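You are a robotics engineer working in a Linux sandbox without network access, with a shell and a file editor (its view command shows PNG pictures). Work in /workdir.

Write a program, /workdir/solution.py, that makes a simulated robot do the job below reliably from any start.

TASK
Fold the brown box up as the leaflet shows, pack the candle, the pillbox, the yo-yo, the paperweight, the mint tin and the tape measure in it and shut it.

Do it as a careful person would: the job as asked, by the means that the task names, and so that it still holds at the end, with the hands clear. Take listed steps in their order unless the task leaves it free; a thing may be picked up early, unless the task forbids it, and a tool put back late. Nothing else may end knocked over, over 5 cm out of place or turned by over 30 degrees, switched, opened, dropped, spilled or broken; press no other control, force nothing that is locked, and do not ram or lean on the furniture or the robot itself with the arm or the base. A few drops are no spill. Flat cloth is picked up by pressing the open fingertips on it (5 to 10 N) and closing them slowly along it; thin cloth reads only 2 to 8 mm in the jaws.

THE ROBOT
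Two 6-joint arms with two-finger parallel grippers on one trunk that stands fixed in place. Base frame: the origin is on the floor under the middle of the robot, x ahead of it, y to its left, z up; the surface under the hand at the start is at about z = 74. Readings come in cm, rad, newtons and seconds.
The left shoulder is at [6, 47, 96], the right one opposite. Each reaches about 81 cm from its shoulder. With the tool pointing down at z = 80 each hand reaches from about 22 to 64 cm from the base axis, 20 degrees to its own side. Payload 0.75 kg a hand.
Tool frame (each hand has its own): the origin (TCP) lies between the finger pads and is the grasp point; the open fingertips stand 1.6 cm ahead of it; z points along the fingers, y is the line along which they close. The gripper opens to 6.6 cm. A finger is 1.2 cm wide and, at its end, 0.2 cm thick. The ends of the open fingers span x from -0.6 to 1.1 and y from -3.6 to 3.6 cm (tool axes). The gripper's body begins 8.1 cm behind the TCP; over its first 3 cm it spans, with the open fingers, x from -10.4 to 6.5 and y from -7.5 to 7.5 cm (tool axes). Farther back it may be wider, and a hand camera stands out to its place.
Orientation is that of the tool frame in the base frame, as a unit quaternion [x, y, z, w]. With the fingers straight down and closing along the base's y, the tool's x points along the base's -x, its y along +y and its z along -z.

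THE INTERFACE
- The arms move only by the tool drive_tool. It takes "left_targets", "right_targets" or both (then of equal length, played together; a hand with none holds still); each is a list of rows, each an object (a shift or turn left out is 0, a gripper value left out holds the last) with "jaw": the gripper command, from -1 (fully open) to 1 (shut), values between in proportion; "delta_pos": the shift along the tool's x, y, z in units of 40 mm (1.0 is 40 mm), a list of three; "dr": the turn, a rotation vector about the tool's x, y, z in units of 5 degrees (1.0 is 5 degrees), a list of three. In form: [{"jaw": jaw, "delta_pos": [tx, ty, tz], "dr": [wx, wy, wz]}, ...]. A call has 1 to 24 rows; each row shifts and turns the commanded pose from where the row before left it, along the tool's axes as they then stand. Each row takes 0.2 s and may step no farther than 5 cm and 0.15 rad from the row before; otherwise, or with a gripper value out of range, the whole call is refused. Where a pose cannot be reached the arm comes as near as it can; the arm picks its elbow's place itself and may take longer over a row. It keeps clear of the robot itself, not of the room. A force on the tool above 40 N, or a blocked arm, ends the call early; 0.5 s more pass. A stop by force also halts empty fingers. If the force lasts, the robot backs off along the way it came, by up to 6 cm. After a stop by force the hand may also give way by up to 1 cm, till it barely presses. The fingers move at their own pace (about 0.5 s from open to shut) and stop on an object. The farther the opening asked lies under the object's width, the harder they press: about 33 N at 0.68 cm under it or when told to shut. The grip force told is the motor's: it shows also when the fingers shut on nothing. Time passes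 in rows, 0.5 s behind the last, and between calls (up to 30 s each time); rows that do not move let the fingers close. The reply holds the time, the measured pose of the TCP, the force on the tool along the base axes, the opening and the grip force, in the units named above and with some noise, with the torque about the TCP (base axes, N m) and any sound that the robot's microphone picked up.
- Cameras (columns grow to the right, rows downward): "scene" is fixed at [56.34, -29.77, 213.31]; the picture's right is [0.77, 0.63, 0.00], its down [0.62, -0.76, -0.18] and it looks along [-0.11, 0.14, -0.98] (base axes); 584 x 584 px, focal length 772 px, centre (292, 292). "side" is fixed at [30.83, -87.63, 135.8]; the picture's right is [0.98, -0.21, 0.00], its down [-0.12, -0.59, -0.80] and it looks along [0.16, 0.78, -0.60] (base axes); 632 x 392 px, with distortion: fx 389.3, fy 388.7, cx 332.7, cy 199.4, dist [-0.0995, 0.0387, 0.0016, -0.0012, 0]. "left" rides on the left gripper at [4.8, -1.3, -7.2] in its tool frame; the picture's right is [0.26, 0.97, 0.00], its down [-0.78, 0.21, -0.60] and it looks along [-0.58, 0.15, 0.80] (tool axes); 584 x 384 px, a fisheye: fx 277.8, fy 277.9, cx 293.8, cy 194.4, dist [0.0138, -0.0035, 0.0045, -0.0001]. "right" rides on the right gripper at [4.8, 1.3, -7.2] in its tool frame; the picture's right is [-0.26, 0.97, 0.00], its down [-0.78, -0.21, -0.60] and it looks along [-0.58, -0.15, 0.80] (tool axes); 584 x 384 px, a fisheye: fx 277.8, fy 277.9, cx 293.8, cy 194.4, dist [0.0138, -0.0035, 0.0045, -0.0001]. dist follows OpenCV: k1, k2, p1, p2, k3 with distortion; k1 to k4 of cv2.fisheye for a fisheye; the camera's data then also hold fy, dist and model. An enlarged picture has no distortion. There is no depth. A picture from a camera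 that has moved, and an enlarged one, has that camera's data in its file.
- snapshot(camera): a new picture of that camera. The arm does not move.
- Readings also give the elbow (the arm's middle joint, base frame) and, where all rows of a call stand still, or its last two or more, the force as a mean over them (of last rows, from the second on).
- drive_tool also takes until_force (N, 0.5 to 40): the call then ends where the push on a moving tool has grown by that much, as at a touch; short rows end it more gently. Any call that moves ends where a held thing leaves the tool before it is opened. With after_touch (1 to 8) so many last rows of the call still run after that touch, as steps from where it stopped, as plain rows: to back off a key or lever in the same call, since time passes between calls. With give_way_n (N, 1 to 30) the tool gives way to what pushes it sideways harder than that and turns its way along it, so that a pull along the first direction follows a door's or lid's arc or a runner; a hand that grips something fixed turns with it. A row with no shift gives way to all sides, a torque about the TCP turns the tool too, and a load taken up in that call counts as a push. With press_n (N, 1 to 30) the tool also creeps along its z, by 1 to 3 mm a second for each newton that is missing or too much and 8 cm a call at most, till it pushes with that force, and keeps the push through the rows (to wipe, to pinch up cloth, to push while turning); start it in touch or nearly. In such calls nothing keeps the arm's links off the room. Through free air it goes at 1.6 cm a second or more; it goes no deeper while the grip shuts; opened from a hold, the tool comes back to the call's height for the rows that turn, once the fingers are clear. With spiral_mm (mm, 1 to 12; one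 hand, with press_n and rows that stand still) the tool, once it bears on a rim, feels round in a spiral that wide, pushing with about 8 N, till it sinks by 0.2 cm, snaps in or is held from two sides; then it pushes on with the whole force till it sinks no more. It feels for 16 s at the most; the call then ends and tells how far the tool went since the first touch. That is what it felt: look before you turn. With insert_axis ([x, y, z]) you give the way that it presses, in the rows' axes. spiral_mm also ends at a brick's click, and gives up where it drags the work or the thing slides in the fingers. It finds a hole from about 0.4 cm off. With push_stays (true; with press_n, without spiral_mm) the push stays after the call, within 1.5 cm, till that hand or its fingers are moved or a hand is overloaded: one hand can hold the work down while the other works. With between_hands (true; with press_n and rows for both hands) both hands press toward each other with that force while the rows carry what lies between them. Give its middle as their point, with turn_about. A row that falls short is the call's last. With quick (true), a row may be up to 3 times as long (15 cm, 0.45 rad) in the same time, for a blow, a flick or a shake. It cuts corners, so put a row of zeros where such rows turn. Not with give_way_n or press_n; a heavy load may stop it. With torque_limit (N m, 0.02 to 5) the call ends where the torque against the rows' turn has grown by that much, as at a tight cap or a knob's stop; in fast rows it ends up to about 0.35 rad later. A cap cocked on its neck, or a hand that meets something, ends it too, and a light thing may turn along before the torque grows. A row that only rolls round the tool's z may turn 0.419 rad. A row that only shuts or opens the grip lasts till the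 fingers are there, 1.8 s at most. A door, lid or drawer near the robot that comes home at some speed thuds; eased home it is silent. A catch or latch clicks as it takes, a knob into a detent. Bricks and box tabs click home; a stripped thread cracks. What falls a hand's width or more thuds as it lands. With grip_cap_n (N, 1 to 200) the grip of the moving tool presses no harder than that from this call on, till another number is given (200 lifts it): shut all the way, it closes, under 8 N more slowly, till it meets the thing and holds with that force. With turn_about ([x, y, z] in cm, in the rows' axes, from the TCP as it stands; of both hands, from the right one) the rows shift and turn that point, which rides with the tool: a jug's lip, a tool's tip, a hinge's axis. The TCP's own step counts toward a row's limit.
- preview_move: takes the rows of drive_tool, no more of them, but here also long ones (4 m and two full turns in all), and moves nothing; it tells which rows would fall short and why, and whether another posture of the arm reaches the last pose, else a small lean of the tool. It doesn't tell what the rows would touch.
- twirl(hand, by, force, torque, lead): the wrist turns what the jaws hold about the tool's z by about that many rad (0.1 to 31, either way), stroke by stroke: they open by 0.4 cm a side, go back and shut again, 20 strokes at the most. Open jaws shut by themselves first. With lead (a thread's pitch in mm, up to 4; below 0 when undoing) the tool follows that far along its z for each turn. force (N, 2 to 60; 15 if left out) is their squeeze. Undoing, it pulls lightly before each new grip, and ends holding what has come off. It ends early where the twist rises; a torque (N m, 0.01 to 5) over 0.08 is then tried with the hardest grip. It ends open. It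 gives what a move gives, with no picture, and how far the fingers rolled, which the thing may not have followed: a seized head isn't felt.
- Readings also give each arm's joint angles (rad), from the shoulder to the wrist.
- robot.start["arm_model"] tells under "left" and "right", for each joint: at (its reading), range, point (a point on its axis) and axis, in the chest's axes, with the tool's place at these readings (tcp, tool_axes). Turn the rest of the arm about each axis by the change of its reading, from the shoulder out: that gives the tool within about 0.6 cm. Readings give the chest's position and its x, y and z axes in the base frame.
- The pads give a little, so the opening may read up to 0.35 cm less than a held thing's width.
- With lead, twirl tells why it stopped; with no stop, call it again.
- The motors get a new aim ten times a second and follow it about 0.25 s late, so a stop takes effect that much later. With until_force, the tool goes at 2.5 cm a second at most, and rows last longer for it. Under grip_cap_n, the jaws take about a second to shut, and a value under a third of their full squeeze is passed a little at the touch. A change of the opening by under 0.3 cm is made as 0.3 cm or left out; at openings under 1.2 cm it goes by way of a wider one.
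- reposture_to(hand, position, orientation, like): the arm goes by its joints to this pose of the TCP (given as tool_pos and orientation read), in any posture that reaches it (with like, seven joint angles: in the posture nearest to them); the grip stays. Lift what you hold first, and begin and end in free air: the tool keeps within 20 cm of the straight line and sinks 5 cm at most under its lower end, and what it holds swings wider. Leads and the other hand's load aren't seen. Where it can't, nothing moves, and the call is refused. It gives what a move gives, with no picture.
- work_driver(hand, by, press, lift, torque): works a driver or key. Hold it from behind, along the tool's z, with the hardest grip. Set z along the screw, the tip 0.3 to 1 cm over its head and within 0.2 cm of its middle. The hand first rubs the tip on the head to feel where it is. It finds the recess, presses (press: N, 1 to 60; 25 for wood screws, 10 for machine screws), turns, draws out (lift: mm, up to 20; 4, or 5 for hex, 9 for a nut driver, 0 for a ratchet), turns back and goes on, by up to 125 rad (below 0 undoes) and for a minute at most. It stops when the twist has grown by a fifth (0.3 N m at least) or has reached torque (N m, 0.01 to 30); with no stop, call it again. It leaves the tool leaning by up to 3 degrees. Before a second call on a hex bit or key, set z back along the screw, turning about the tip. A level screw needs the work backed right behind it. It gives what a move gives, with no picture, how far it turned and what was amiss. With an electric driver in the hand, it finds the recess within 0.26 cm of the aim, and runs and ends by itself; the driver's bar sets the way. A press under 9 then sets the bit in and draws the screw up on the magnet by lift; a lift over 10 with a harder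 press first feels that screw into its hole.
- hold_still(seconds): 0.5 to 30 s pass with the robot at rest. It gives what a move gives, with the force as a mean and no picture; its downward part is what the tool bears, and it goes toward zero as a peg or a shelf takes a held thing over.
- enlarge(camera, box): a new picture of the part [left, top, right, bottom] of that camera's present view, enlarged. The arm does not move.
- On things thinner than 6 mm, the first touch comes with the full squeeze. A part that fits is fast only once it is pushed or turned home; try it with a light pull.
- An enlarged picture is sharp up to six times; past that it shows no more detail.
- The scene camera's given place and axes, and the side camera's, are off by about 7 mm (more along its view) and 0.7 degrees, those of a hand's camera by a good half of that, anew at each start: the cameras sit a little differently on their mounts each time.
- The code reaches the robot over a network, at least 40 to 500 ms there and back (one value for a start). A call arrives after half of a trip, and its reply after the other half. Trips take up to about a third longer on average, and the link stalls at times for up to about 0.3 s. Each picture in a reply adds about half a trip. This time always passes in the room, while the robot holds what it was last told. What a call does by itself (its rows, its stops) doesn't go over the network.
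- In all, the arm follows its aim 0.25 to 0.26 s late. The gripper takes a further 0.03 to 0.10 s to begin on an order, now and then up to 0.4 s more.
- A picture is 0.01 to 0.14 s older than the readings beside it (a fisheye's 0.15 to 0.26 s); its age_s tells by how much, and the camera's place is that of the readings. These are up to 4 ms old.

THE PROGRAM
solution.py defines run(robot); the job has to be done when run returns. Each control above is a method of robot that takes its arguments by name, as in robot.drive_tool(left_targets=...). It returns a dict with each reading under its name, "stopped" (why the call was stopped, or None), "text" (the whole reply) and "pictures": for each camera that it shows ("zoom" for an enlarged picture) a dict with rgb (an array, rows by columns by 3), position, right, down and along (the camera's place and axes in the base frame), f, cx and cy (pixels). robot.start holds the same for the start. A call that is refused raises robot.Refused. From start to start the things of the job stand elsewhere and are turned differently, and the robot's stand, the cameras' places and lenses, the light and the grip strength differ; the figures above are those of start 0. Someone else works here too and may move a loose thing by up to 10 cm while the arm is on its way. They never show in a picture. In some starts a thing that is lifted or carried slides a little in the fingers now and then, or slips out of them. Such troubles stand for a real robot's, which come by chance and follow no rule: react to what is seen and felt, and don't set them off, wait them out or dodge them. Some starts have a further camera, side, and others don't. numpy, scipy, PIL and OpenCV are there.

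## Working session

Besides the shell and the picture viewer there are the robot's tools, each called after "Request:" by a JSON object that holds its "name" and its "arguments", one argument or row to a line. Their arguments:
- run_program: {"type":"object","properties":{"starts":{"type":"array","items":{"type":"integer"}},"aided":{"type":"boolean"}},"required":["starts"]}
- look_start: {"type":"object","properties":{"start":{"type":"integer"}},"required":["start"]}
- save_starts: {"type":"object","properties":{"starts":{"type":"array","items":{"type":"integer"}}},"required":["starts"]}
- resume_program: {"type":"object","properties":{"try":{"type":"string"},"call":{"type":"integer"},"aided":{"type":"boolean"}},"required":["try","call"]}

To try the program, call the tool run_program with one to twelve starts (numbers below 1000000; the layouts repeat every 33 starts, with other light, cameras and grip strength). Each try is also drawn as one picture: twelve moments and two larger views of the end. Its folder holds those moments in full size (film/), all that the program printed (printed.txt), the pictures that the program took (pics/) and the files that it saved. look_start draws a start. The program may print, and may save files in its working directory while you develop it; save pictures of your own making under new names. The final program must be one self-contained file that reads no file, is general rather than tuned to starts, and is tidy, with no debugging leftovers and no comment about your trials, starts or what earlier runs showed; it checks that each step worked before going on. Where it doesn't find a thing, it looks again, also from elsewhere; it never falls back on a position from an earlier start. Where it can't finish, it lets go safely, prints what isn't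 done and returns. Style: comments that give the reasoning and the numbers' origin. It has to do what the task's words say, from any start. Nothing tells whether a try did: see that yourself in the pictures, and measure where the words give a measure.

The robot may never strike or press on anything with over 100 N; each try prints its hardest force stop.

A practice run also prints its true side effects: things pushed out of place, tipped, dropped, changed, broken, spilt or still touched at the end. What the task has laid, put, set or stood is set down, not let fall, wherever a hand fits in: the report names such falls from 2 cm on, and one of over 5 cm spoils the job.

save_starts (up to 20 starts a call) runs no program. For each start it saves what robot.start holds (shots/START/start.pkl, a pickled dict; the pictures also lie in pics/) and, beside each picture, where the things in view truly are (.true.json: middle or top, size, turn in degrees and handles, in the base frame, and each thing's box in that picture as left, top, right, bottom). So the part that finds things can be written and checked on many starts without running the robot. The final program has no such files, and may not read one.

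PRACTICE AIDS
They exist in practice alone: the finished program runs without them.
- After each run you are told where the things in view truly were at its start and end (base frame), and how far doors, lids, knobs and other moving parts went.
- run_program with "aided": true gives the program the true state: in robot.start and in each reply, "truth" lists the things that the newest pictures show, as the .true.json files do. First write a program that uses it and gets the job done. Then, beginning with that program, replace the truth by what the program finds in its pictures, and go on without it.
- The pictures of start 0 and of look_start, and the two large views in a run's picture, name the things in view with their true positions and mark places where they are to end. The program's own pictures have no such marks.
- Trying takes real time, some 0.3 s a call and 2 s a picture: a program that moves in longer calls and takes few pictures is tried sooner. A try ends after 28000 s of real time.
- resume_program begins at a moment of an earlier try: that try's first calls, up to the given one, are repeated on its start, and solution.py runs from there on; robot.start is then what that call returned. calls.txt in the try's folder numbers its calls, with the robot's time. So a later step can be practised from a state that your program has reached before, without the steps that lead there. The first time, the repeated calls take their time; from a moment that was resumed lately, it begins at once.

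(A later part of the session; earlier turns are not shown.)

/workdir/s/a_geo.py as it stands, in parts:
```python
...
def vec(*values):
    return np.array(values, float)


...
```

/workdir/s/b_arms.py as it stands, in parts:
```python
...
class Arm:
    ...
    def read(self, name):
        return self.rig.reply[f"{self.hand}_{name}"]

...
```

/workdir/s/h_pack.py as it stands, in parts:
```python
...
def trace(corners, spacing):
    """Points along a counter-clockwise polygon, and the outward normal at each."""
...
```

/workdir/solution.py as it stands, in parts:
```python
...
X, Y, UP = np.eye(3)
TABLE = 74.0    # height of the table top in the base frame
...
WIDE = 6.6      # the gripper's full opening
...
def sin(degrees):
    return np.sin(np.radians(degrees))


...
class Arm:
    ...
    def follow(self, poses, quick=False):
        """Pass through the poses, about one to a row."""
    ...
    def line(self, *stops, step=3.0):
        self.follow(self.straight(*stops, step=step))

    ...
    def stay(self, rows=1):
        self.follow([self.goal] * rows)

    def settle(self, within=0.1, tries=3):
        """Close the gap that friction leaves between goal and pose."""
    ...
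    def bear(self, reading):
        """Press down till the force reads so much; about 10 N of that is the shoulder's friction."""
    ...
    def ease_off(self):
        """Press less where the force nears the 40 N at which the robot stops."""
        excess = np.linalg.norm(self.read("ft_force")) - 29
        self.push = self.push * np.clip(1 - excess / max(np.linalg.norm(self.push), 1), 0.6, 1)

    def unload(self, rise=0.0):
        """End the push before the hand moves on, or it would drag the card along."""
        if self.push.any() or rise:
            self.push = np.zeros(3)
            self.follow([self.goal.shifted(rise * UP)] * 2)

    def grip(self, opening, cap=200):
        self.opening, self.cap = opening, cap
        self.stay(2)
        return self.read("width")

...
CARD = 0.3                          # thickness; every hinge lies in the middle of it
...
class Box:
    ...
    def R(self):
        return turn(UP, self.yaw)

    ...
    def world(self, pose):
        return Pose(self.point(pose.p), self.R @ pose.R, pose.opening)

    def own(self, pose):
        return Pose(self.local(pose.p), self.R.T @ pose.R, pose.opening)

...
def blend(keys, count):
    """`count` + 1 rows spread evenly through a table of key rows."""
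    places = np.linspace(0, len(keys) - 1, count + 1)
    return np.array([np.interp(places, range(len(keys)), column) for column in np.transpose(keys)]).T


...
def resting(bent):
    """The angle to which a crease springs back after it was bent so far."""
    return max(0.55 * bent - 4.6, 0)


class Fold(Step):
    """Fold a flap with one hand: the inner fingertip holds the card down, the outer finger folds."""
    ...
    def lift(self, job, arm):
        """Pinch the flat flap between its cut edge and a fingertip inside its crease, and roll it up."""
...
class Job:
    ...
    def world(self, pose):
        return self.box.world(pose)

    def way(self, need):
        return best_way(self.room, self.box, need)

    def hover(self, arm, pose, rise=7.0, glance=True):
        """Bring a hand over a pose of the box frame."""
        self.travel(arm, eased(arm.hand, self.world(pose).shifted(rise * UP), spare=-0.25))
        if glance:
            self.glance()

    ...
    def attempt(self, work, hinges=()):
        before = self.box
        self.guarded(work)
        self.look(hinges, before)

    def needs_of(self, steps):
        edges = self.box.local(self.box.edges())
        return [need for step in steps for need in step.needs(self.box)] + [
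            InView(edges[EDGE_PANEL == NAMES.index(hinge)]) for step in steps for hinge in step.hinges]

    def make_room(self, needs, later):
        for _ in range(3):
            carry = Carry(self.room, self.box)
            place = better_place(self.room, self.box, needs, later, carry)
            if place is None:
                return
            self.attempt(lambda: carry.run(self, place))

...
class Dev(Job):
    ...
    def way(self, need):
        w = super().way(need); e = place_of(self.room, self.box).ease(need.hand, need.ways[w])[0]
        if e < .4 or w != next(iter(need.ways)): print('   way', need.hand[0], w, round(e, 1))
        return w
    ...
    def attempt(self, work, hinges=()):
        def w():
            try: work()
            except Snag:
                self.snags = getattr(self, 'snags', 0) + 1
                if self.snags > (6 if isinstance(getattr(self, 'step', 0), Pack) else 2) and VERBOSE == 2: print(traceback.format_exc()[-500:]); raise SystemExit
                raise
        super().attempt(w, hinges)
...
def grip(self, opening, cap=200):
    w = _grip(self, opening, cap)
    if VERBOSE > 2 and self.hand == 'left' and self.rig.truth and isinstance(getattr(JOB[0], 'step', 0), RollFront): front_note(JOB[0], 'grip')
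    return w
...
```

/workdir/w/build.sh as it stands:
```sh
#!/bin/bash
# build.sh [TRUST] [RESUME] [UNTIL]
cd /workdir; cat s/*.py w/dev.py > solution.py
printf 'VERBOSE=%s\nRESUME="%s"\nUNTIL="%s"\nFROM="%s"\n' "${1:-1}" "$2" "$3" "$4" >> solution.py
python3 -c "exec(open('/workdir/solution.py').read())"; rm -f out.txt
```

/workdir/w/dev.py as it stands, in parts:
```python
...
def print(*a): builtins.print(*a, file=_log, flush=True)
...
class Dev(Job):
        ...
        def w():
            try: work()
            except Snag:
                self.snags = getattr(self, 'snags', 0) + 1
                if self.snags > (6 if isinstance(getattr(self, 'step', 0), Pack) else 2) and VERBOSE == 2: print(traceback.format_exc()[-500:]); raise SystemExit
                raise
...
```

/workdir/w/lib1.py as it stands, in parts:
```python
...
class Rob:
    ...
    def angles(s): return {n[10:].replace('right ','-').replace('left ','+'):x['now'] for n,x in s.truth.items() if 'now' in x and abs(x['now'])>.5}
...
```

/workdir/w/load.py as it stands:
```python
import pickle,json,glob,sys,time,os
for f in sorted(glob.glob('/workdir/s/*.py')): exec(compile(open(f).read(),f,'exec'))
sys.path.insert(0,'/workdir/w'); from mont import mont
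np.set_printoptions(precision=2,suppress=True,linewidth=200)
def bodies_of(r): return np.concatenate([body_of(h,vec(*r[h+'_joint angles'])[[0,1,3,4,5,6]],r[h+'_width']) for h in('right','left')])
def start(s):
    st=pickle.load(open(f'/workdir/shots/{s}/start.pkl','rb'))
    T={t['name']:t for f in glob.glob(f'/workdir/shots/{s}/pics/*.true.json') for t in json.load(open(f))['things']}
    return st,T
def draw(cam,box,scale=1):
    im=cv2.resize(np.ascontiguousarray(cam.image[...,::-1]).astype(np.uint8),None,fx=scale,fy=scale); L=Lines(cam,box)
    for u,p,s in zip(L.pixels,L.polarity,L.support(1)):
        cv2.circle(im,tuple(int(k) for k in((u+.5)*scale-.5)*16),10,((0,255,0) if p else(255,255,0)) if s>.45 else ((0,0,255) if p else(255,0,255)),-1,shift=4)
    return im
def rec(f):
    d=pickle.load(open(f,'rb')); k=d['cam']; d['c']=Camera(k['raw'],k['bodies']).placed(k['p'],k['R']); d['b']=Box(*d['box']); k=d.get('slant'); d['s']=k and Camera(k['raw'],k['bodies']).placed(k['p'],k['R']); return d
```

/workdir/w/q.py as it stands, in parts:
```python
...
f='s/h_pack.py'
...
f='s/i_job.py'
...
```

```bash
cd /workdir; awk '$1>=293 && $1<=404' runs/104_start152/trace.txt | cut -c1-120 | grep -v " Q " | head -70
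```

```text
296 533 r 3  [11.85 -0.12  0.84] e [-0.11  0.06 -0.41] F [3. 1. 4.] p0 w6.6/6.58 f0.0 way [ 0  1  1  1 -1 -1] t [ 0. -0.
297 534 r 1  [11.85 -0.12  0.84] e [-0.1  -0.09 -0.28] F [ 2.  2. -8.] p0 w6.6/6.58 f0.1 way [-1 -1 -1  1  1 -1] t [ 0.1
298 535 r 1  [11.85 -0.12  0.84] e [0.03 0.03 0.07] F [-3. -2. -5.] p0 w6.6/6.58 f0.0 way [-1 -1 -1  0  1  0] t [ 0.2 -0
299 536 r 2  [11.85 -0.02  0.25] e [ 0.08 -0.09 -0.11] F [-3. -2.  4.] p5 w6.6/6.58 f0.0 way [ 0  1 -1  0 -1  0] t [ 0.2
300 537 r 2  [11.85 -0.02  0.25] e [ 0.   -0.18 -0.4 ] F [-2. -2.  9.] p13 w6.6/6.58 f0.0 way [ 0  1 -1  0 -1  0] t [ 0.
301 538 r 2  [11.85 -0.02  0.25] e [ 0.  -0.2 -0.4] F [-7. -5. 17.] p25 w6.6/6.58 f0.0 way [ 0  1 -1  0 -1  0] t [ 0.2 -
302 540 r 2  [11.85 -0.02  0.25] e [ 0.01 -0.22 -0.4 ] F [-4. -1. 22.] p34 w6.6/6.58 f0.1 way [ 0  1 -1  0 -1  0] t [ 0.
303 541 r 2  [11.85 -0.02  0.25] e [ 0.02 -0.22 -0.39] F [-12.  -8.  25.] p39 w6.6/6.55 f0.2 way [ 0  1 -1  0 -1  0] t [
304 542 r 2  [11.85 -0.02  0.27] e [-0.   -0.26 -0.4 ] F [16. 11. 27.] p39 w6.6/6.55 f0.1 way [ 1  1  1 -1 -1  1] t [ 0.
305 544 r 2  [11.85 -0.02  0.28] e [-0.   -0.26 -0.4 ] F [15. 10. 26.] p39 w6.6/6.55 f0.0 way [ 1  1  1 -1 -1  1] t [ 0.
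306 550 r 2  [11.85 -0.02  0.28] e [-0.01 -0.28 -0.39] F [-2. -2. 26.] p39 w0.0/6.19 f9.3 way [ 1  1  1 -1 -1  1] t [ 0.
307 552 r 3  [11.84 -0.02  0.63] e [-0.06 -0.35 -0.46] F [16. 12. 27.] p39 w0.0/6.16 f9.5 way [ 1  1  1 -1 -1  1] t [ 0.
308 554 r 4  [11.76 -0.02  1.19] e [-0.85 -0.34 -0.71] F [-0.  0. 27.] p34 w0.0/4.28 f0.1 way [ 1  1  1 -1 -1  1] t [ 0.
309 555 r 3  [11.76 -0.02  1.69] e [-0.39 -0.35 -0.09] F [ 2.  2. -7.] p0 w0.0/1.15 f0.0 way [ 1 -1  1 -1  1  0] t [ 0.2
310 557 r 4  [13.4  -0.12  1.59] e [ 0.13 -0.05  0.3 ] F [-13. -10.   2.] p0 w6.6/6.61 f0.0 way [-1  1 -1  1  1 -1] t [ 
318 579 r 3  [11.85 -0.12  0.84] e [-0.14 -0.01 -0.29] F [ 1. -0.  4.] p0 w6.6/6.61 f0.0 way [ 0  1  1  1 -1 -1] t [ 0. 
319 580 r 1  [11.85 -0.12  0.84] e [ 0.05 -0.18 -0.36] F [-2.  0.  0.] p0 w6.6/6.61 f0.1 way [-1  1 -1  1  1 -1] t [ 0.1
320 581 r 1  [11.85 -0.12  0.84] e [-0.02  0.1  -0.01] F [ 2.  1. -7.] p0 w6.6/6.61 f0.0 way [ 1 -1 -1  0  1  1] t [0.1 
321 582 r 1  [11.85 -0.12  0.84] e [0.04 0.1  0.22] F [10.  6. -6.] p0 w6.6/6.61 f0.0 way [ 0 -1  1  0 -1  0] t [0.1 0. 
322 583 r 2  [11.85 -0.02  0.25] e [ 0.06 -0.04 -0.03] F [-5. -3.  4.] p5 w6.6/6.61 f0.1 way [ 1  1 -1  1 -1  0] t [0.1 
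323 584 r 2  [11.85 -0.02  0.25] e [-0.05 -0.14 -0.37] F [-2. -3.  8.] p13 w6.6/6.58 f0.0 way [ 1  1 -1  1 -1  0] t [0.1
324 586 r 2  [11.85 -0.02  0.25] e [-0.03 -0.16 -0.39] F [-11.  -8.  14.] p25 w6.6/6.58 f0.1 way [ 1  1 -1  1 -1  0] t [
325 587 r 2  [11.85 -0.02  0.25] e [-0.02 -0.17 -0.38] F [-5. -4. 25.] p36 w6.6/6.55 f0.1 way [ 1  1 -1  1 -1  0] t [0.1
326 588 r 2  [11.85 -0.02  0.27] e [-0.04 -0.19 -0.41] F [-0.  1. 24.] p36 w6.6/6.55 f0.1 way [ 1  1  1 -1 -1  1] t [0.1
327 589 r 2  [11.85 -0.02  0.27] e [-0.05 -0.19 -0.41] F [ 0.  1. 23.] p36 w6.6/6.55 f0.1 way [ 1  1  1 -1 -1  1] t [0.1
328 595 r 2  [11.85 -0.02  0.27] e [ 0.03 -0.25 -0.4 ] F [16. 11. 24.] p36 w0.0/6.19 f9.3 way [ 1  1  1 -1 -1  1] t [0.1
329 597 r 3  [11.84 -0.02  0.63] e [-0.04 -0.32 -0.46] F [17. 10. 22.] p34 w0.0/6.13 f10.3 way [ 1  1  1 -1 -1  1] t [0.
330 600 r 4  [11.76 -0.02  1.19] e [-1.51 -0.24 -1.04] F [-3. -1. 26.] p33 w0.0/1.51 f1.0 way [ 1  1  1 -1 -1  1] t [0.1
331 601 r 3  [11.76 -0.02  1.69] e [-0.22 -0.06  0.04] F [ 8.  7. -7.] p0 w0.0/0.0 f7.8 way [ 1 -1  1 -1  1  0] t [0.1 0
332 603 r 4  [13.4  -0.12  1.59] e [ 0.16 -0.1   0.24] F [-14. -10.   3.] p0 w6.6/6.58 f0.0 way [-1  1 -1  1  1 -1] t [0
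340 624 r 5  [-10.54   0.     2.62] e [ 0.03 -0.08 -0.16] F [2. 2. 4.] p0 w3.0/3.0 f0.1 way [ 1  1  1 -1 -1  1] t [0.  0
341 626 r 2  [-10.54   0.     2.62] e [ 0.14 -0.14 -0.17] F [ 0. -1.  4.] p0 w0.0/0.2 f33.4 way [ 1  1  1 -1 -1  1] t [0
342 627 r 2  [-10.32  -0.     2.61] e [ 0.12 -0.02 -0.16] F [ 7. 11. -4.] p0 w0.0/0.17 f32.9 way [ 1 -1  1 -1 -1  1] t [
343 628 r 1  [-10.32  -0.     2.61] e [ 0.01 -0.1  -0.14] F [ 6. 11. -8.] p0 w0.0/0.17 f33.0 way [ 1 -1  1 -1  1  1] t [
344 630 r 2  [-10.32  -0.     2.61] e [-0.06 -0.17 -0.11] F [-2. -4. -1.] p0 w3.0/2.97 f0.0 way [ 1 -1  1 -1  1  1] t [-
352 649 r 3  [11.85 -0.12  0.84] e [-0.21  0.06 -0.35] F [3. 1. 4.] p0 w6.6/6.58 f0.1 way [ 0  1  1  1 -1 -1] t [-0.   0
353 650 r 1  [11.85 -0.12  0.84] e [ 0.24 -0.08  0.11] F [1. 1. 1.] p0 w6.6/6.58 f0.1 way [-1  0 -1  1  1 -1] t [ 0.1 -0
354 652 r 1  [11.85 -0.12  0.84] e [-0.02  0.02 -0.1 ] F [16. 11. -5.] p0 w6.6/6.58 f0.0 way [ 1 -1  1  1 -1  1] t [-0.1
355 653 r 2  [11.85 -0.02  0.25] e [-0.13 -0.11 -0.37] F [-15. -10.   7.] p5 w6.6/6.55 f0.1 way [ 1  1 -1  1 -1  0] t [-
356 654 r 2  [11.85 -0.02  0.25] e [-0.08 -0.07 -0.37] F [-16. -12.  13.] p13 w6.6/6.52 f0.0 way [ 1  1 -1  1 -1  0] t [
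357 656 r 2  [11.85 -0.02  0.25] e [-0.07 -0.1  -0.38] F [-8. -6. 20.] p25 w6.6/6.52 f0.0 way [ 1  1 -1  1 -1  0] t [-0.
358 657 r 2  [11.85 -0.02  0.25] e [-0.06 -0.1  -0.38] F [-7. -5. 23.] p31 w6.6/6.5 f0.1 way [ 1  1 -1  1 -1  0] t [-0.1
359 658 r 2  [11.85 -0.02  0.25] e [-0.08 -0.12 -0.37] F [-10.  -8.  26.] p35 w6.6/6.52 f0.2 way [ 1  1 -1  1 -1  0] t [
360 660 r 2  [11.85 -0.02  0.25] e [-0.07 -0.14 -0.37] F [ 9.  7. 30.] p35 w6.6/6.52 f0.0 way [ 1  1  1  0 -1  1] t [-0.
361 661 r 2  [11.85 -0.02  0.26] e [-0.08 -0.14 -0.38] F [ 9.  6. 29.] p35 w6.6/6.52 f0.1 way [ 1  1  1 -1 -1  1] t [-0.
362 667 r 2  [11.85 -0.02  0.26] e [ 0.08 -0.16 -0.39] F [10.  6. 28.] p35 w0.0/6.13 f8.7 way [ 1  1  1 -1 -1  1] t [-0.
363 668 r 3  [11.84 -0.02  0.63] e [ 0.03 -0.21 -0.42] F [17. 10. 25.] p33 w0.0/6.08 f8.8 way [ 1  1  1 -1 -1  1] t [-0.
364 672 r 4  [11.76 -0.02  1.18] e [-1.5  -0.06 -1.06] F [-5. -1. 26.] p31 w0.0/0.95 f1.1 way [ 1  1  1 -1 -1  1] t [-0.
365 673 r 3  [11.76 -0.02  1.68] e [-0.3  -0.44 -0.63] F [ 4.  4. -6.] p0 w0.0/0.0 f24.8 way [ 1 -1  1  0  1  0] t [-0.1
366 675 r 4  [13.4  -0.12  1.59] e [-0.01 -0.2  -0.36] F [-14. -10.   3.] p0 w6.6/6.61 f0.0 way [-1  1 -1  1  1 -1] t [-
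374 696 r 5  [-10.54  -0.     2.62] e [-0.02 -0.05 -0.3 ] F [1. 2. 4.] p0 w3.0/3.0 f0.0 way [ 1  1  1 -1 -1  1] t [-0.  
375 697 r 2  [-10.54  -0.     2.62] e [ 0.13 -0.1  -0.35] F [ 1. -1.  5.] p0 w0.0/0.2 f33.1 way [ 1  1  1 -1 -1  1] t [-
376 699 r 2  [-10.32   0.     2.61] e [-0.05 -0.07 -0.33] F [ 7. 12. -7.] p0 w0.0/0.17 f33.4 way [ 1 -1  1 -1 -1  1] t [
377 700 r 1  [-10.32   0.     2.61] e [-0.02 -0.03 -0.13] F [ 0. -0. -7.] p0 w0.0/0.17 f32.7 way [ 1 -1 -1 -1  1  0] t [
378 702 r 2  [-10.32   0.     2.61] e [-0.04 -0.06 -0.04] F [-3. -5. -0.] p0 w3.0/2.97 f0.0 way [ 1 -1 -1 -1  1  0] t [0
386 721 r 3  [11.85 -0.12  0.84] e [-0.13  0.03 -0.39] F [0. 1. 6.] p0 w6.6/6.58 f0.1 way [ 0  1  1  1 -1 -1] t [0.  0. 
387 722 r 1  [11.85 -0.12  0.84] e [0.18 0.26 0.38] F [-4. -1. -4.] p0 w6.6/6.58 f0.0 way [-1 -1 -1  1  1 -1] t [ 0.1 -0
388 723 r 1  [11.85 -0.12  0.84] e [-0.06 -0.1  -0.4 ] F [20. 14. -6.] p0 w6.6/6.58 f0.1 way [-1 -1  1  1 -1 -1] t [-0.1
389 724 r 1  [11.85 -0.12  0.84] e [0.08 0.1  0.18] F [16. 10. -5.] p0 w6.6/6.58 f0.2 way [-1 -1 -1  0  1  1] t [-0.  -0
390 726 r 2  [11.85 -0.02  0.25] e [ 0.03 -0.12 -0.36] F [-8. -5.  4.] p5 w6.6/6.58 f0.1 way [ 0  1 -1  1 -1  1] t [-0. 
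391 727 r 2  [11.85 -0.02  0.25] e [ 0.09 -0.07 -0.39] F [-6. -4.  9.] p13 w6.6/6.58 f0.0 way [ 0  1 -1  1 -1  1] t [-0.
392 728 r 2  [11.85 -0.02  0.25] e [ 0.08 -0.11 -0.38] F [-9. -6. 17.] p25 w6.6/6.58 f0.0 way [ 0  1 -1  1 -1  1] t [-0.
393 730 r 2  [11.85 -0.02  0.25] e [ 0.08 -0.14 -0.36] F [-1. -1. 22.] p34 w6.6/6.58 f0.0 way [ 0  1 -1  1 -1  1] t [-0.
394 731 r 2  [11.85 -0.02  0.25] e [ 0.09 -0.14 -0.36] F [-13.  -8.  26.] p38 w6.6/6.58 f0.0 way [ 0  1 -1  1 -1  1] t [
395 732 r 2  [11.85 -0.02  0.25] e [ 0.09 -0.15 -0.37] F [ 4.  4. 26.] p38 w6.6/6.58 f0.0 way [ 0  1 -1  1  0  1] t [-0.
396 734 r 2  [11.85 -0.02  0.26] e [ 0.06 -0.17 -0.36] F [-10.  -6.  23.] p38 w6.6/6.61 f0.7 way [ 0  1 -1  1  1  0] t [
397 740 r 2  [11.85 -0.02  0.26] e [ 0.21 -0.27 -0.37] F [ 5.  3. 23.] p38 w0.0/5.96 f9.3 way [ 0  1 -1  1  1  0] t [-0.
398 742 r 3  [11.84 -0.02  0.62] e [ 0.16 -0.42 -0.42] F [20. 12. 25.] p38 w0.0/5.88 f9.6 way [ 1  1  1 -1 -1  1] t [-0.
399 743 r 4  [11.76 -0.02  1.16] e [ 0.09 -0.44 -0.45] F [16. 10. 23.] p33 w0.0/5.8 f17.0 way [ 1  1  1 -1 -1  1] t [-0.
400 745 r 2  [11.63 -0.03  1.57] e [-0.94 -0.58 -1.2 ] F [-1. -1. 20.] p32 w0.0/1.74 f0.1 way [ 1  1  1 -1 -1  1] t [-0.
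```

```bash
cd /workdir; cat > w/t39.py <<'EOF'
exec(open("/workdir/w/ld2.py").read())
rows=[]
for d in sorted(sum((glob.glob(f'/workdir/runs/{k}_start*') for k in sys.argv[1:]),[])):
    n=int(d.split('start')[-1]); T=start(n%33)[1]['brown box']; out=open(d+'/out.txt').read()
    m=re.search(r'look \d+ t\d+ \[\s*(\S+)\s+(\S+)\s*\]',out)
    if not m: continue
    err=vec(float(m[1]),float(m[2]))-T['centre'][:2]
    tr=[l for l in open(d+'/trace.txt') if l[0].isdigit()]; steps=[(int(a),b) for a,b in re.findall(r'STEP (\d+) (.*)',out)]
    res=[]
    for i,l in enumerate(tr):
        a=l.split()
        m=re.search(r'\[([^\]]*)\] e \[([^\]]*)\] F \[([^\]]*)\] p(\d+) w([\d.]+)/([\d.]+) f([\d.]+)',l)
        if a[2]=='r' and a[3]=='2' and float(m[5])==0 and int(m[4])>10 and float(m[6])>4.3 and float(re.search(r' w([\d.]+)/',tr[i-1])[1])>5.5:
            st=[b for k,b in steps if k<=int(a[0])][-1]; e=np.array(m[2].split(),float); k=1
            while k<6 and float(re.search(r'/([\d.]+) f',tr[i+k])[1])>float(m[6])-.9 and ' p0 ' not in tr[i+k]: k+=1
            res.append((''.join(w[0] for w in st.split()[2:]),e[2],k-1,float(m[6])))
    z=re.findall(r'cal right (\d+) (\[.*?\])',out)[0]
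    print(n,err.round(1),z[0],'|',' '.join(f'{a}{b:.2f}:{c}' for a,b,c,w in res if a!='wt'))
EOF
python3 w/t39.py 104 102 098
```

```text
101 [ 0.9 -1.1] 8 | ns-0.11:1 ns-0.14:2 fs-0.04:3 fs-0.04:1 fw-0.18:2 nw-0.14:3 t-0.08:3
103 [0.5 0.2] 8 | ns-0.05:3 fs-0.14:3 fs-0.09:1 fw-0.18:2 nw-0.17:1 nw-0.23:1 nw-0.18:2 t-0.11:2
107 [-0.7  0.1] 8 | ns-0.23:4 fs-0.23:2 fs-0.21:3 fw-0.26:3 nw-0.32:4 t-0.22:3
109 [0.1 0.6] 8 | fs-0.03:2 fs-0.05:2 ns0.05:2 ns0.07:2 fw-0.19:2 nw-0.23:3 t-0.16:3
112 [ 0.6 -0.2] 8 | ns-0.09:1 ns-0.22:2 ns-0.08:2 fs0.09:3 fw-0.05:1 fw-0.03:2 fw-0.03:1 fw-0.05:1 fw-0.05:1 nw-0.14:1 nw-0.11:3 t0.05:2
115 [-1.4  0.7] 7 | fs0.01:3 ns-0.18:2 ns-0.19:2 fw-0.02:2 fw-0.01:1 fw-0.04:1 fw-0.04:1 fw-0.05:1 fw-0.05:1 nw-0.14:0 nw-0.13:2 t0.04:2
116 [ 0.6 -0.4] 8 | ns-0.04:4 fs-0.11:3 fs-0.12:1 fw-0.25:3 nw-0.21:4 t-0.21:3
120 [-0.7  0.3] 8 | ns-0.25:3 fs-0.15:3 fw-0.25:3 nw-0.19:3 t-0.16:3
123 [-1.   0.9] 8 | ns-0.02:3 fs-0.05:3
130 [ 0.3 -0.6] 8 | ns-0.23:4 fs-0.22:3 fs-0.22:1
32 [0.5 0.3] 8 | ns-0.11:2 fs-0.16:3 fw-0.27:2 nw-0.28:1 nw-0.31:0 nw-0.27:3 t-0.20:3
99 [-0.9  0.8] 8 | ns-0.05:1 ns-0.06:3 fs-0.06:3 fw-0.11:1 fw-0.11:1 fw-0.12:2 fw-0.11:1 fw-0.10:1 fw-0.13:1 fw-0.11:1 nw-0.16:2 nw-0.16:3 t-0.07:2
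131 [0.4 0.2] 8 | ns-0.04:1 ns-0.08:2 ns-0.19:2 fs-0.07:3 fw-0.17:3 nw-0.23:4 t-0.18:3
133 [0.6 0.7] 8 | ns-0.16:4 fs-0.19:3 fw-0.23:2 nw-0.27:3 t-0.15:4
137 [ 1.7 -1. ] 7 | ns-0.19:4 fs-0.31:3 fw-0.45:3 nw-0.32:4 t-0.33:3
138 [ 1.6 -1.1] 8 | ns-0.07:4 fs-0.08:3 fw-0.22:3 nw-0.22:0 nw-0.22:3 t-0.18:3
139 [ 0.4 -0.3] 7 | ns-0.01:3 fs-0.15:2 fs-0.14:2 fw-0.28:3 nw-0.27:3 t-0.26:3
141 [-1.1  1.2] 8 | fs-0.04:3 ns-0.13:1 ns-0.26:2 fw-0.06:3 nw-0.16:4 t0.01:3
143 [ 0.9 -0.1] 8 | fs0.03:1 fs0.01:2 fs0.03:2 fs0.05:2 ns0.04:1 ns0.02:1 ns0.02:1 ns0.05:2 ns0.02:1 ns0.04:1 ns0.03:1 fw-0.04:1 fw-0.05:1 fw-0.04:1 fw-0.06:1 fw-0.03:1 fw-0.06:1 fw-0.05:1 fw-0.06:1 fw-0.01:1 fw-0.04:1 fw-0.06:1 fw-0.05:1 fw-0.08:1 fw-0.09:1
144 [-1.1 -0.6] 8 | fs-0.42:3 ns-0.26:4 fw-0.23:3 nw-0.20:1 nw-0.17:3 t-0.30:3
146 [ 0.8 -0.2] 8 | fs-0.15:3 ns-0.19:3 fw-0.32:3 fw-0.38:1 nw-0.37:3 t-0.31:3
147 [0.3 0.6] 8 | ns-0.25:4 fs-0.11:3 fw-0.23:3 nw-0.13:4 t-0.09:3
150 [-0.8  0.3] 8 | ns-0.14:3 fs-0.04:3 fw-0.09:2 nw-0.19:3 t-0.01:2
151 [0.2 0.7] 8 | ns-0.11:3 fs-0.12:2 fs-0.17:3
152 [0.7 0. ] 7 | ns-0.35:1 ns-0.33:1 ns-0.38:2 ns-0.35:2 fs-0.39:1 fs-0.40:1 fs-0.39:1 fs-0.37:2 fs-0.36:1 fw-0.45:1 fw-0.43:1 fw-0.41:1 fw-0.47:1 fw-0.41:2 fw-0.42:1 fw-0.39:1 nw-0.29:1 nw-0.34:0 nw-0.30:3 t-0.31:3
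153 [-0.7  0.2] 8 | ns-0.26:1 ns-0.26:2 ns-0.24:2 fs-0.16:3 fw-0.25:3 nw-0.21:4 t-0.16:4
154 [0.4 0.3] 8 | ns-0.18:1 ns-0.21:3 fs-0.10:1 fs-0.11:2 fs-0.11:2 fw-0.23:1 fw-0.19:2 nw-0.20:2 t-0.11:1 t-0.12:2
155 [ 0.5 -0.3] 8 | fs-0.40:2 fs-0.39:3 ns-0.47:1 ns-0.46:2 fw-0.49:2 nw-0.39:0 nw-0.44:1 nw-0.41:0 nw-0.43:0 nw-0.42:2 nw-0.42:1 t-0.37:1 t-0.38:2
156 [-1.1  0.9] 8 | ns-0.03:3 fs0.02:3 fw-0.12:2 nw-0.10:1 nw-0.20:2 t-0.08:3
157 [-0.8  0.9] 8 | fs-0.02:3 ns-0.09:3 fw0.02:3 nw-0.03:4 t0.00:3
158 [ 0.8 -0.6] 7 | ns-0.11:4 fs-0.15:3 fs-0.17:1 fw-0.25:3 fw-0.27:1 nw-0.15:4 t-0.16:3
159 [ 0.3 -0.4] 8 | ns-0.24:1 ns-0.36:1 ns-0.26:2 fs-0.10:3 fw-0.19:3 nw-0.15:4 t-0.08:3
160 [ 0.2 -0.8] 8 | ns-0.12:3 fs-0.12:2 fs-0.13:2 fw-0.28:3 nw-0.29:4 t-0.25:3
176 [1. 0.] 8 | fs-0.04:3 ns-0.04:3 fw-0.11:3 nw-0.13:4 t-0.08:3
183 [-0.8  0.4] 8 | ns-0.15:3 fs-0.13:2 fs-0.10:2 fw-0.16:2 nw-0.22:3 t-0.07:2
184 [0.3 0.7] 8 | ns-0.22:3 fs-0.14:1 fs-0.12:2 fs-0.11:2 fw-0.23:1 fw-0.24:1 fw-0.23:2 fw-0.22:2 nw-0.18:1 nw-0.23:1 nw-0.20:3 t-0.17:3
```

```bash
cd /workdir; ls runs/104_start152/ | grep state; cat > w/x4.py <<'EOF'

_wt = Dev.work_through
def wt(self, step, later):
    self.step = step
    self.make_room(self.needs_of([step]), self.needs_of(later))
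    arm = self.right; sign, lean, top = self.way(step.lifting)
    if MEASURE:
        # heights at which either tip touches the floor panel
        zs = []
        for roll in (-6, 6, -6, 6):
            def pose(rise): return self.world(step.pose(7.5, roll, WIDE, sign, lean, WIDE, rise + max(-sin(roll) * WIDE, 0)))
            self.hover(arm, self.box.own(pose(0)), rise=2, glance=False)
            arm.line(pose(0.6)); arm.settle(); arm.push = -5 * UP; arm.line(pose(0), step=0.4); arm.bear(18)
            P = arm.pose(); tips = [(P.tips + s * P.R[:, 1] * 3.3)[2] - TABLE for s in (sign, -sign)]
            print('roll', roll, 'outer,inner', np.round(tips, 3), 'F', arm.read('ft_force')); arm.unload(rise=1)
    for d, f in TRIALS:
        step.deeper, step.firmly = d, f; n0 = self.rig.n
        self.attempt(lambda: step.lift(self, arm), step.hinges); print('TRIAL', d, f, 'felt', step.felt)
        if step.felt > 5: break
    raise SystemExit
Dev.work_through = wt
EOF
w/build.sh 1 "104_start152/state_279.pkl" "" ""; cat w/x4.py >> solution.py; echo "MEASURE=1; TRIALS=[(.02,14.5),(.1,14.5),(.18,14.5),(.1,18)]" >> solution.py
```

```text
state_1015.pkl
state_1126.pkl
state_1172.pkl
state_1203.pkl
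state_1224.pkl
state_1236.pkl
state_1247.pkl
state_1269.pkl
state_1295.pkl
state_1318.pkl
state_1343.pkl
state_1366.pkl
state_1388.pkl
state_1413.pkl
state_1436.pkl
state_1462.pkl
state_1479.pkl
state_1504.pkl
state_1530.pkl
state_1552.pkl
state_1576.pkl
state_1579.pkl
state_279.pkl
state_552.pkl
state_584.pkl
state_603.pkl
state_625.pkl
state_657.pkl
state_701.pkl
state_722.pkl
state_76.pkl
state_773.pkl
```

Request:
{"name": "resume_program", "arguments": {
  "try": "104_start152",
  "call": 279
}}

```text
start 152: the program ran to its end; ended at 620 s after 74 calls; force stops 0; side effects: none; picture: runs/105_start152/film.png
truly, at the start (base frame, cm): brown box middle [43.4, -0.8, 74.1], turned 178.0 degrees; candle middle [34.0, 31.9, 76.2], turned -88.0 degrees; brown box inside top [43.4, -1.0, 74.3], turned 178.0 degrees; pillbox middle [34.4, 22.9, 75.8], turned -88.0 degrees; yo-yo middle [43.0, 32.3, 76.2], turned -88.0 degrees; paperweight middle [43.3, 23.3, 75.9], turned -88.0 degrees; mint tin middle [52.0, 32.7, 75.7], turned -88.0 degrees; tape measure middle [52.1, 23.6, 75.7], turned -88.0 degrees; brown box right side middle [31.0, -0.5, 74.1], turned to 0.0 degrees (shut 90.0, open 0.0); brown box right front ear middle [31.4, 10.7, 74.1], turned to -0.0 degrees (shut 90.0, open 0.0); brown box right back ear middle [30.7, -11.3, 74.1], turned to 0.0 degrees (shut 90.0, open 0.0); brown box front wall middle [43.8, 10.1, 74.1], turned to -0.0 degrees (shut 90.0, open 0.0); brown box wall top middle [43.8, 12.7, 74.1], turned to -0.0 degrees (shut 90.0, open 0.0); brown box back wall middle [43.1, -11.8, 74.1], turned to -0.0 degrees (shut 90.0, open 0.0); blue kit board middle [43.2, 27.8, 74.4], turned -88.0 degrees; brown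 box inner wall middle [43.9, 15.2, 74.1], turned to 0.0 degrees (shut 90.0, open 0.0)
truly, at the end (base frame, cm): brown box middle [40.2, -9.7, 74.2], turned 176.0 degrees; candle middle [34.0, 31.9, 76.2], turned -88.0 degrees; brown box inside top [40.2, -9.9, 74.3], turned 176.0 degrees; pillbox middle [34.4, 22.9, 75.8], turned -88.0 degrees; yo-yo middle [43.0, 32.3, 76.2], turned -88.0 degrees; paperweight middle [43.3, 23.3, 75.9], turned -88.0 degrees; mint tin middle [52.0, 32.7, 75.7], turned -88.0 degrees; tape measure middle [52.1, 23.6, 75.7], turned -88.0 degrees; brown box lid flap middle [38.0, -40.9, 74.2], turned to 0.0 degrees (shut 90.0, open 0.0); brown box lid middle [38.7, -31.0, 74.1], turned to -0.0 degrees (shut 90.0, open 0.0); brown box right lid wing middle [27.3, -30.5, 74.2], turned to 0.1 degrees (shut 90.0, open 0.0); brown box left lid wing middle [50.1, -32.1, 74.2], turned to 0.0 degrees (shut 90.0, open 0.0); blue kit board middle [43.2, 27.8, 74.4], turned -88.0 degrees; brown box back wall middle [39.5, -20.6, 74.2], turned to 0.0 degrees (shut 90.0, open 0.0); brown box right back ear middle [28.6, -19.7, 76.3], turned to -11.0 degrees (shut 90.0, open 0.0); brown box right front ear middle [30.1, 2.2, 76.3], turned to -11.0 degrees (shut 90.0, open 0.0)
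truly, parts that move: brown box right side turns from 90 (shut) to 0 (open) degrees: 0 at the start, 0 to 147.6 on the way, 82.4 at the end; brown box right front ear turns from 90 (shut) to 0 (open) degrees: -0 at the start, -32.2 to -0 on the way, -11 at the end; brown box right back ear turns from 90 (shut) to 0 (open) degrees: 0 at the start, -32.1 to 0 on the way, -11 at the end; brown box front wall turns from 90 (shut) to 0 (open) degrees: -0 at the start, -0 to 0.7 on the way, 0.4 at the end; brown box wall top turns from 90 (shut) to 0 (open) degrees: -0 at the start, -0 to 0.3 on the way, 0.3 at the end; brown box back wall turns from 90 (shut) to 0 (open) degrees: -0 at the start, -0.5 to -0 on the way, 0 at the end; brown box inner wall turns from 90 (shut) to 0 (open) degrees: 0 at the start, 0 to 0.2 on the way, 0.2 at the end; brown box lid turns from 90 (shut) to 0 (open) degrees: 0 at the start, 0 to 0.1 on the way, -0 at the end
```

```bash
cd /workdir; cat runs/105_start152/out.txt; tail -22 runs/105_start152/trace.txt | cut -c1-110
```

```text
  carry to [ 40. -10.] -4.0
  look 291 t518 [39.9 -9.8] -4 
   way r (-1, 10, 45) 1.6
roll -6 outer,inner [0.01 0.75] F [-2.7, -2.6, 15.7]
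roll 6 outer,inner [0.57 0.02] F [-3.9, -4.7, 16.7]
roll -6 outer,inner [-0.01  0.72] F [-3.5, -4.1, 15.7]
roll 6 outer,inner [0.65 0.03] F [1.8, 0.3, 16.6]
   way r (-1, 10, 45) 1.6
  look 353 t619 [41.  -9.8] -4 fs0
TRIAL 0.02 14.5 felt 7.5550000000000015
329 577 r 2  [ 5.93 -0.02  0.76] e [-0.01 -0.1  -0.42] F [ 2.  0. 17.] p24 w6.6/6.52 f0.1 way [ 1  1 -1  1 -1 
330 579 r 3  [ 5.93 -0.02  1.76] e [-0.01  0.18  0.09] F [ 6.  5. -6.] p0 w6.6/6.58 f0.2 way [ 1 -1 -1  0  1  
331 583 r 16 Q [11.85 -0.02  7.25] e [-0.19 -0.05 -0.3 ] F [-1. -1.  4.] p0 w6.6/6.58 f0.0 way [-1  1  1  1 -1
333 585 r 3  [11.85 -0.12  0.84] e [-0.07 -0.03 -0.1 ] F [2. 2. 5.] p0 w6.6/6.58 f0.1 way [-1  1  1  1 -1 -1] 
334 586 r 1  [11.85 -0.12  0.84] e [-0.02  0.02 -0.13] F [-16. -12.   2.] p0 w6.6/6.58 f0.0 way [-1  1 -1  1  
335 587 r 1  [11.85 -0.12  0.84] e [-0.01  0.03 -0.14] F [10.  8. -7.] p0 w6.6/6.58 f0.0 way [-1 -1 -1  1  1 -
336 588 r 1  [11.85 -0.12  0.84] e [0.   0.01 0.08] F [19. 14. -7.] p0 w6.6/6.58 f0.0 way [-1 -1  1  1  1 -1] 
337 590 r 2  [11.85 -0.02  0.25] e [-0.05 -0.11 -0.18] F [-6. -4.  4.] p5 w6.6/6.58 f0.1 way [ 0  1 -1  1 -1 -
338 591 r 2  [11.85 -0.02  0.25] e [-0.07 -0.17 -0.38] F [-12.  -8.  10.] p13 w6.6/6.58 f0.1 way [ 0  1 -1  1 
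339 592 r 2  [11.85 -0.02  0.25] e [-0.06 -0.19 -0.39] F [-11.  -9.  19.] p25 w6.6/6.55 f0.1 way [ 0  1 -1  1 
340 593 r 2  [11.85 -0.02  0.25] e [-0.06 -0.21 -0.38] F [-4. -3. 21.] p32 w6.6/6.55 f0.1 way [ 0  1 -1  1 -1 
341 594 r 2  [11.85 -0.02  0.25] e [-0.06 -0.21 -0.38] F [ 4.  3. 26.] p37 w6.6/6.55 f0.1 way [ 0  1 -1  1 -1 
342 596 r 2  [11.85 -0.02  0.26] e [-0.07 -0.23 -0.39] F [ 6.  4. 26.] p37 w6.6/6.55 f0.0 way [ 1  1  1 -1 -1 
343 597 r 2  [11.85 -0.02  0.27] e [-0.06 -0.23 -0.4 ] F [ 8.  6. 26.] p37 w6.6/6.55 f0.0 way [ 1  1  1 -1 -1 
344 603 r 2  [11.85 -0.02  0.27] e [-0.06 -0.28 -0.4 ] F [-2. -1. 26.] p37 w0.0/6.16 f9.5 way [ 1  1  1 -1 -1 
345 605 r 3  [11.84 -0.02  0.63] e [-0.12 -0.32 -0.45] F [16. 10. 26.] p37 w0.0/6.1 f9.4 way [ 1  1  1 -1 -1  
346 606 r 4  [11.76 -0.02  1.18] e [-0.72 -0.37 -0.68] F [ 6.  5. 27.] p34 w0.0/4.7 f0.0 way [ 1  1  1 -1 -1  
347 608 r 2  [11.63 -0.03  1.61] e [-1.48 -0.27 -1.22] F [-0.  3. 26.] p34 w0.0/2.21 f0.1 way [ 1  1  1 -1 -1 
348 609 r 3  [11.63 -0.03  2.11] e [-0.49 -0.39 -0.33] F [ 0. -0. -8.] p0 w0.0/0.0 f23.5 way [ 1 -1  1  1  1 -
349 611 r 4  [13.4  -0.12  1.59] e [ 0.15 -0.16  0.03] F [-13. -10.   3.] p0 w6.6/6.61 f0.1 way [-1  1 -1  1  
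350 616 r 20 Q [  8.6 -20.7  15.3] e [0.02 0.01 0.01] F [13.  3. -2.] p0 w6.6/6.61 f0.1 way [-1 -1  1  1  1 -1
351 619 r 12 Q [ -0.11 -28.72  18.  ] e [-0.03  0.11 -0.11] F [10. -1. -2.] p0 w6.6/6.61 f0.1 way [-1 -1  1  1
```

```bash
cd /workdir; sed -i 's/if step.felt > 5: break/if step.felt > 5 and self.box.angles[step.hinges[0]] > 8: break/' w/x4.py; w/build.sh 1 "104_start152/state_279.pkl" "" ""; cat w/x4.py >> solution.py; echo "MEASURE=0; TRIALS=[(.1,14.5),(.18,14.5),(-.06,14.5),(.1,19)]" >> solution.py
```

```text
(no output)
```

Request:
{"name": "resume_program", "arguments": {
  "try": "104_start152",
  "call": 279
}}

```text
start 152: the program ran to its end; ended at 669 s after 85 calls; force stops 0; side effects: none; picture: runs/106_start152/film.png
truly, at the start (base frame, cm): brown box middle [43.4, -0.8, 74.1], turned 178.0 degrees; candle middle [34.0, 31.9, 76.2], turned -88.0 degrees; brown box inside top [43.4, -1.0, 74.3], turned 178.0 degrees; pillbox middle [34.4, 22.9, 75.8], turned -88.0 degrees; yo-yo middle [43.0, 32.3, 76.2], turned -88.0 degrees; paperweight middle [43.3, 23.3, 75.9], turned -88.0 degrees; mint tin middle [52.0, 32.7, 75.7], turned -88.0 degrees; tape measure middle [52.1, 23.6, 75.7], turned -88.0 degrees; brown box right side middle [31.0, -0.5, 74.1], turned to 0.0 degrees (shut 90.0, open 0.0); brown box right front ear middle [31.4, 10.7, 74.1], turned to -0.0 degrees (shut 90.0, open 0.0); brown box right back ear middle [30.7, -11.3, 74.1], turned to 0.0 degrees (shut 90.0, open 0.0); brown box front wall middle [43.8, 10.1, 74.1], turned to -0.0 degrees (shut 90.0, open 0.0); brown box wall top middle [43.8, 12.7, 74.1], turned to -0.0 degrees (shut 90.0, open 0.0); brown box back wall middle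 [43.1, -11.8, 74.1], turned to -0.0 degrees (shut 90.0, open 0.0); blue kit board middle [43.2, 27.8, 74.4], turned -88.0 degrees; brown box inner wall middle [43.9, 15.2, 74.1], turned to 0.0 degrees (shut 90.0, open 0.0)
truly, at the end (base frame, cm): brown box middle [39.6, -9.9, 74.2], turned 176.0 degrees; candle middle [34.0, 31.9, 76.2], turned -88.0 degrees; brown box inside top [39.6, -10.1, 74.3], turned 176.0 degrees; pillbox middle [34.4, 22.9, 75.8], turned -88.0 degrees; yo-yo middle [43.0, 32.3, 76.2], turned -88.0 degrees; paperweight middle [43.3, 23.3, 75.9], turned -88.0 degrees; mint tin middle [52.0, 32.7, 75.7], turned -88.0 degrees; tape measure middle [52.1, 23.6, 75.7], turned -88.0 degrees; brown box lid flap middle [37.5, -41.1, 74.2], turned to 0.0 degrees (shut 90.0, open 0.0); brown box lid middle [38.2, -31.2, 74.2], turned to -0.0 degrees (shut 90.0, open 0.0); brown box right lid wing middle [26.8, -30.7, 74.2], turned to 0.1 degrees (shut 90.0, open 0.0); brown box left lid wing middle [49.6, -32.3, 74.2], turned to 0.0 degrees (shut 90.0, open 0.0); blue kit board middle [43.2, 27.8, 74.4], turned -88.0 degrees; brown box back wall middle [38.9, -20.8, 74.2], turned to 0.0 degrees (shut 90.0, open 0.0); brown box right back ear middle [28.0, -20.0, 76.3], turned to -11.0 degrees (shut 90.0, open 0.0); brown box right front ear middle [29.4, 1.9, 76.3], turned to -11.0 degrees (shut 90.0, open 0.0)
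truly, parts that move: brown box right side turns from 90 (shut) to 0 (open) degrees: 0 at the start, 0 to 88.9 on the way, 82.2 at the end; brown box right front ear turns from 90 (shut) to 0 (open) degrees: -0 at the start, -11 to -0 on the way, -11 at the end; brown box right back ear turns from 90 (shut) to 0 (open) degrees: 0 at the start, -11 to 0 on the way, -11 at the end; brown box front wall turns from 90 (shut) to 0 (open) degrees: -0 at the start, -0 to 0.7 on the way, 0.2 at the end; brown box wall top turns from 90 (shut) to 0 (open) degrees: -0 at the start, -0 to 0.3 on the way, 0.3 at the end; brown box back wall turns from 90 (shut) to 0 (open) degrees: -0 at the start, -0.2 to -0 on the way, 0 at the end; brown box inner wall turns from 90 (shut) to 0 (open) degrees: 0 at the start, 0 to 0.2 on the way, 0.2 at the end; brown box lid flap turns from 90 (shut) to 0 (open) degrees: 0 at the start, 0 to 0 on the way, 0 at the end
```

```bash
cd /workdir; cat runs/106_start152/out.txt; grep "w0.0/" runs/106_start152/trace.txt | grep -v " p0 "| cut -c1-110
```

```text
  carry to [ 40. -10.] -4.0
  look 291 t518 [40.  -9.8] -3 
   way r (-1, 10, 45) 1.4
   way r (-1, 10, 45) 1.4
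  look 314 t564 [41.  -9.7] -4 fs0
TRIAL 0.1 14.5 felt 0.40500000000000025
   way r (-1, 10, 45) 0.2
  look 337 t612 [41.2 -9.8] -4 fs0
TRIAL 0.18 14.5 felt 7.5550000000000015
   way r (-1, 10, 45) -0.1
  look 364 t668 [ 40.4 -10. ] -4 fs15
TRIAL -0.06 14.5 felt 29.720000000000006
306 548 r 2  [11.85 -0.02  0.27] e [ 0.29 -0.47 -0.42] F [-1. -3. 23.] p35 w0.0/5.32 f9.5 way [ 0  1 -1  0  1 
307 550 r 3  [11.84 -0.02  0.6 ] e [ 0.24 -0.57 -0.41] F [19. 12. 25.] p35 w0.0/5.29 f9.1 way [ 1  1  1 -1 -1 
308 553 r 4  [11.77 -0.02  1.08] e [-1.   -0.52 -0.83] F [-7. -4. 23.] p30 w0.0/2.04 f0.1 way [ 1  1  1 -1 -1 
328 595 r 2  [11.84 -0.04  0.31] e [ 0.61 -0.42 -0.46] F [10.  6. 22.] p38 w0.0/4.31 f9.4 way [ 1  1 -1  0  1 
329 597 r 3  [11.84 -0.02  0.56] e [ 0.54 -0.55 -0.44] F [23. 14. 24.] p38 w0.0/4.28 f9.7 way [ 1  1  1 -1 -1 
330 598 r 4  [11.79 -0.02  0.96] e [ 0.39 -0.68 -0.44] F [16. 10. 18.] p31 w0.0/4.26 f12.3 way [ 1  1  1 -1 -1
331 600 r 2  [11.69 -0.03  1.27] e [-0.46 -0.69 -0.91] F [-2. -0. 23.] p31 w0.0/2.13 f0.0 way [ 1  1  1 -1 -1 
353 645 r 2  [11.85 -0.02  0.36] e [-0.22 -0.16 -0.5 ] F [-6. -4. 30.] p40 w0.0/6.24 f9.1 way [ 1  1  1 -1 -1 
354 647 r 3  [11.84 -0.02  0.63] e [-0.24 -0.2  -0.51] F [15. 10. 30.] p39 w0.0/6.22 f9.5 way [ 1  1  1 -1 -1 
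355 649 r 4  [11.76 -0.02  1.19] e [-0.32 -0.23 -0.52] F [11.  9. 25.] p32 w0.0/6.08 f11.4 way [ 1  1  1 -1 -1
356 651 r 2  [11.62 -0.03  1.63] e [-0.38 -0.25 -0.53] F [ 9.  8. 26.] p32 w0.0/5.94 f12.5 way [ 1  1  1 -1 -1
357 653 r 2  [11.43 -0.03  2.04] e [ 0.   -0.64 -0.91] F [ 6.  3. 16.] p32 w0.0/4.23 f11.8 way [ 1  1  1 -1 -1
358 655 r 3  [10.94 -0.03  2.71] e [ 0.05 -0.61 -1.13] F [ 5.  3. 19.] p32 w0.0/4.09 f13.3 way [ 1  1  1 -1  1
```

```bash
cd /workdir; cat > w/x4.py <<'EOF'

import inspect
def lift(self, job, arm):
        sign, lean, top = job.way(self.lifting)
        width = min(self.flap.length + 2.1, WIDE) if not V.get('wide') else WIDE
        step_down = CARD - 0.03 + V['deeper']
        roll = -np.degrees(step_down / width)
        def pose(roll, gap=width, opening=None, rise=0.0):
            inset = (width + gap) / 2 - self.flap.length - 0.45
            return job.world(self.pose(inset, roll, gap, sign, lean, opening, rise + max(-sin(roll) * gap - CARD, 0)))
        job.hover(arm, job.box.own(pose(roll, opening=width)), glance=False)
        arm.line(pose(roll, rise=0.6))
        arm.settle()
        arm.push = -5 * UP
        arm.line(pose(roll), step=0.4)
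        arm.bear(27)
        for _ in range(2):
            roll -= np.degrees(step_down / width + sign * arm.pose().R[2, 1])
            arm.follow([pose(roll)] * 2)
        held = arm.grip(0, cap=11); log = [f'{held:.2f}']
        for goal, rows in ((4, 3), (9, 2), (14, 2), (22, 2), (30, 2), (top, 3)):
            arm.ease_off()
            arm.follow(pose(k, held) for k in np.linspace(roll, goal, rows * (V.get('slow', 1) if goal < 25 else 1) + 1)[1:])
            roll, arm.cap = goal, V['firm']
            if goal == 4 and V.get('wait'): arm.stay(V['wait'])
            log.append(f'{goal}:{arm.read("width"):.2f}/{arm.read("finger_force"):.0f}')
            if arm.read("width") < min(held, self.flap.length + 0.5) - 0.5 - roll / 60: break
            self.felt = resting(1.3 * (roll + 3))
        print('     ', ' '.join(log))
        arm.unload(rise=0.5)
        arm.cap = 200
        arm.follow(job.world(self.pose(0, k, gap, sign, lean, gap, 0.6))
                   for k, gap in blend([(roll, arm.read("width")), (min(roll, 10), WIDE)], 4)[1:])
def wt(self, step, later):
    global V
    for name in FLAPS_TRIED:
        step = Fold(name, 90, 82, 172); self.step = step
        for V in TRIALS:
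            step.felt = 0
            self.make_room([step.lifting], [])
            self.attempt(lambda: lift(step, self, self.right), step.hinges); print('TRIAL', name, V, 'felt', round(step.felt), 'seen', self.box.angles[name])
            if step.felt > 9 or self.box.angles[name] > 8: break
    raise SystemExit
Dev.work_through = wt
FLAPS_TRIED = ['far side', 'far wing', 'near wing', 'tuck']
EOF
w/build.sh 1 "104_start152/state_279.pkl" "" ""; cat w/x4.py >> solution.py; echo "TRIALS=[dict(deeper=-.05,firm=14.5)]*2" >> solution.py
```

```text
(no output)
```

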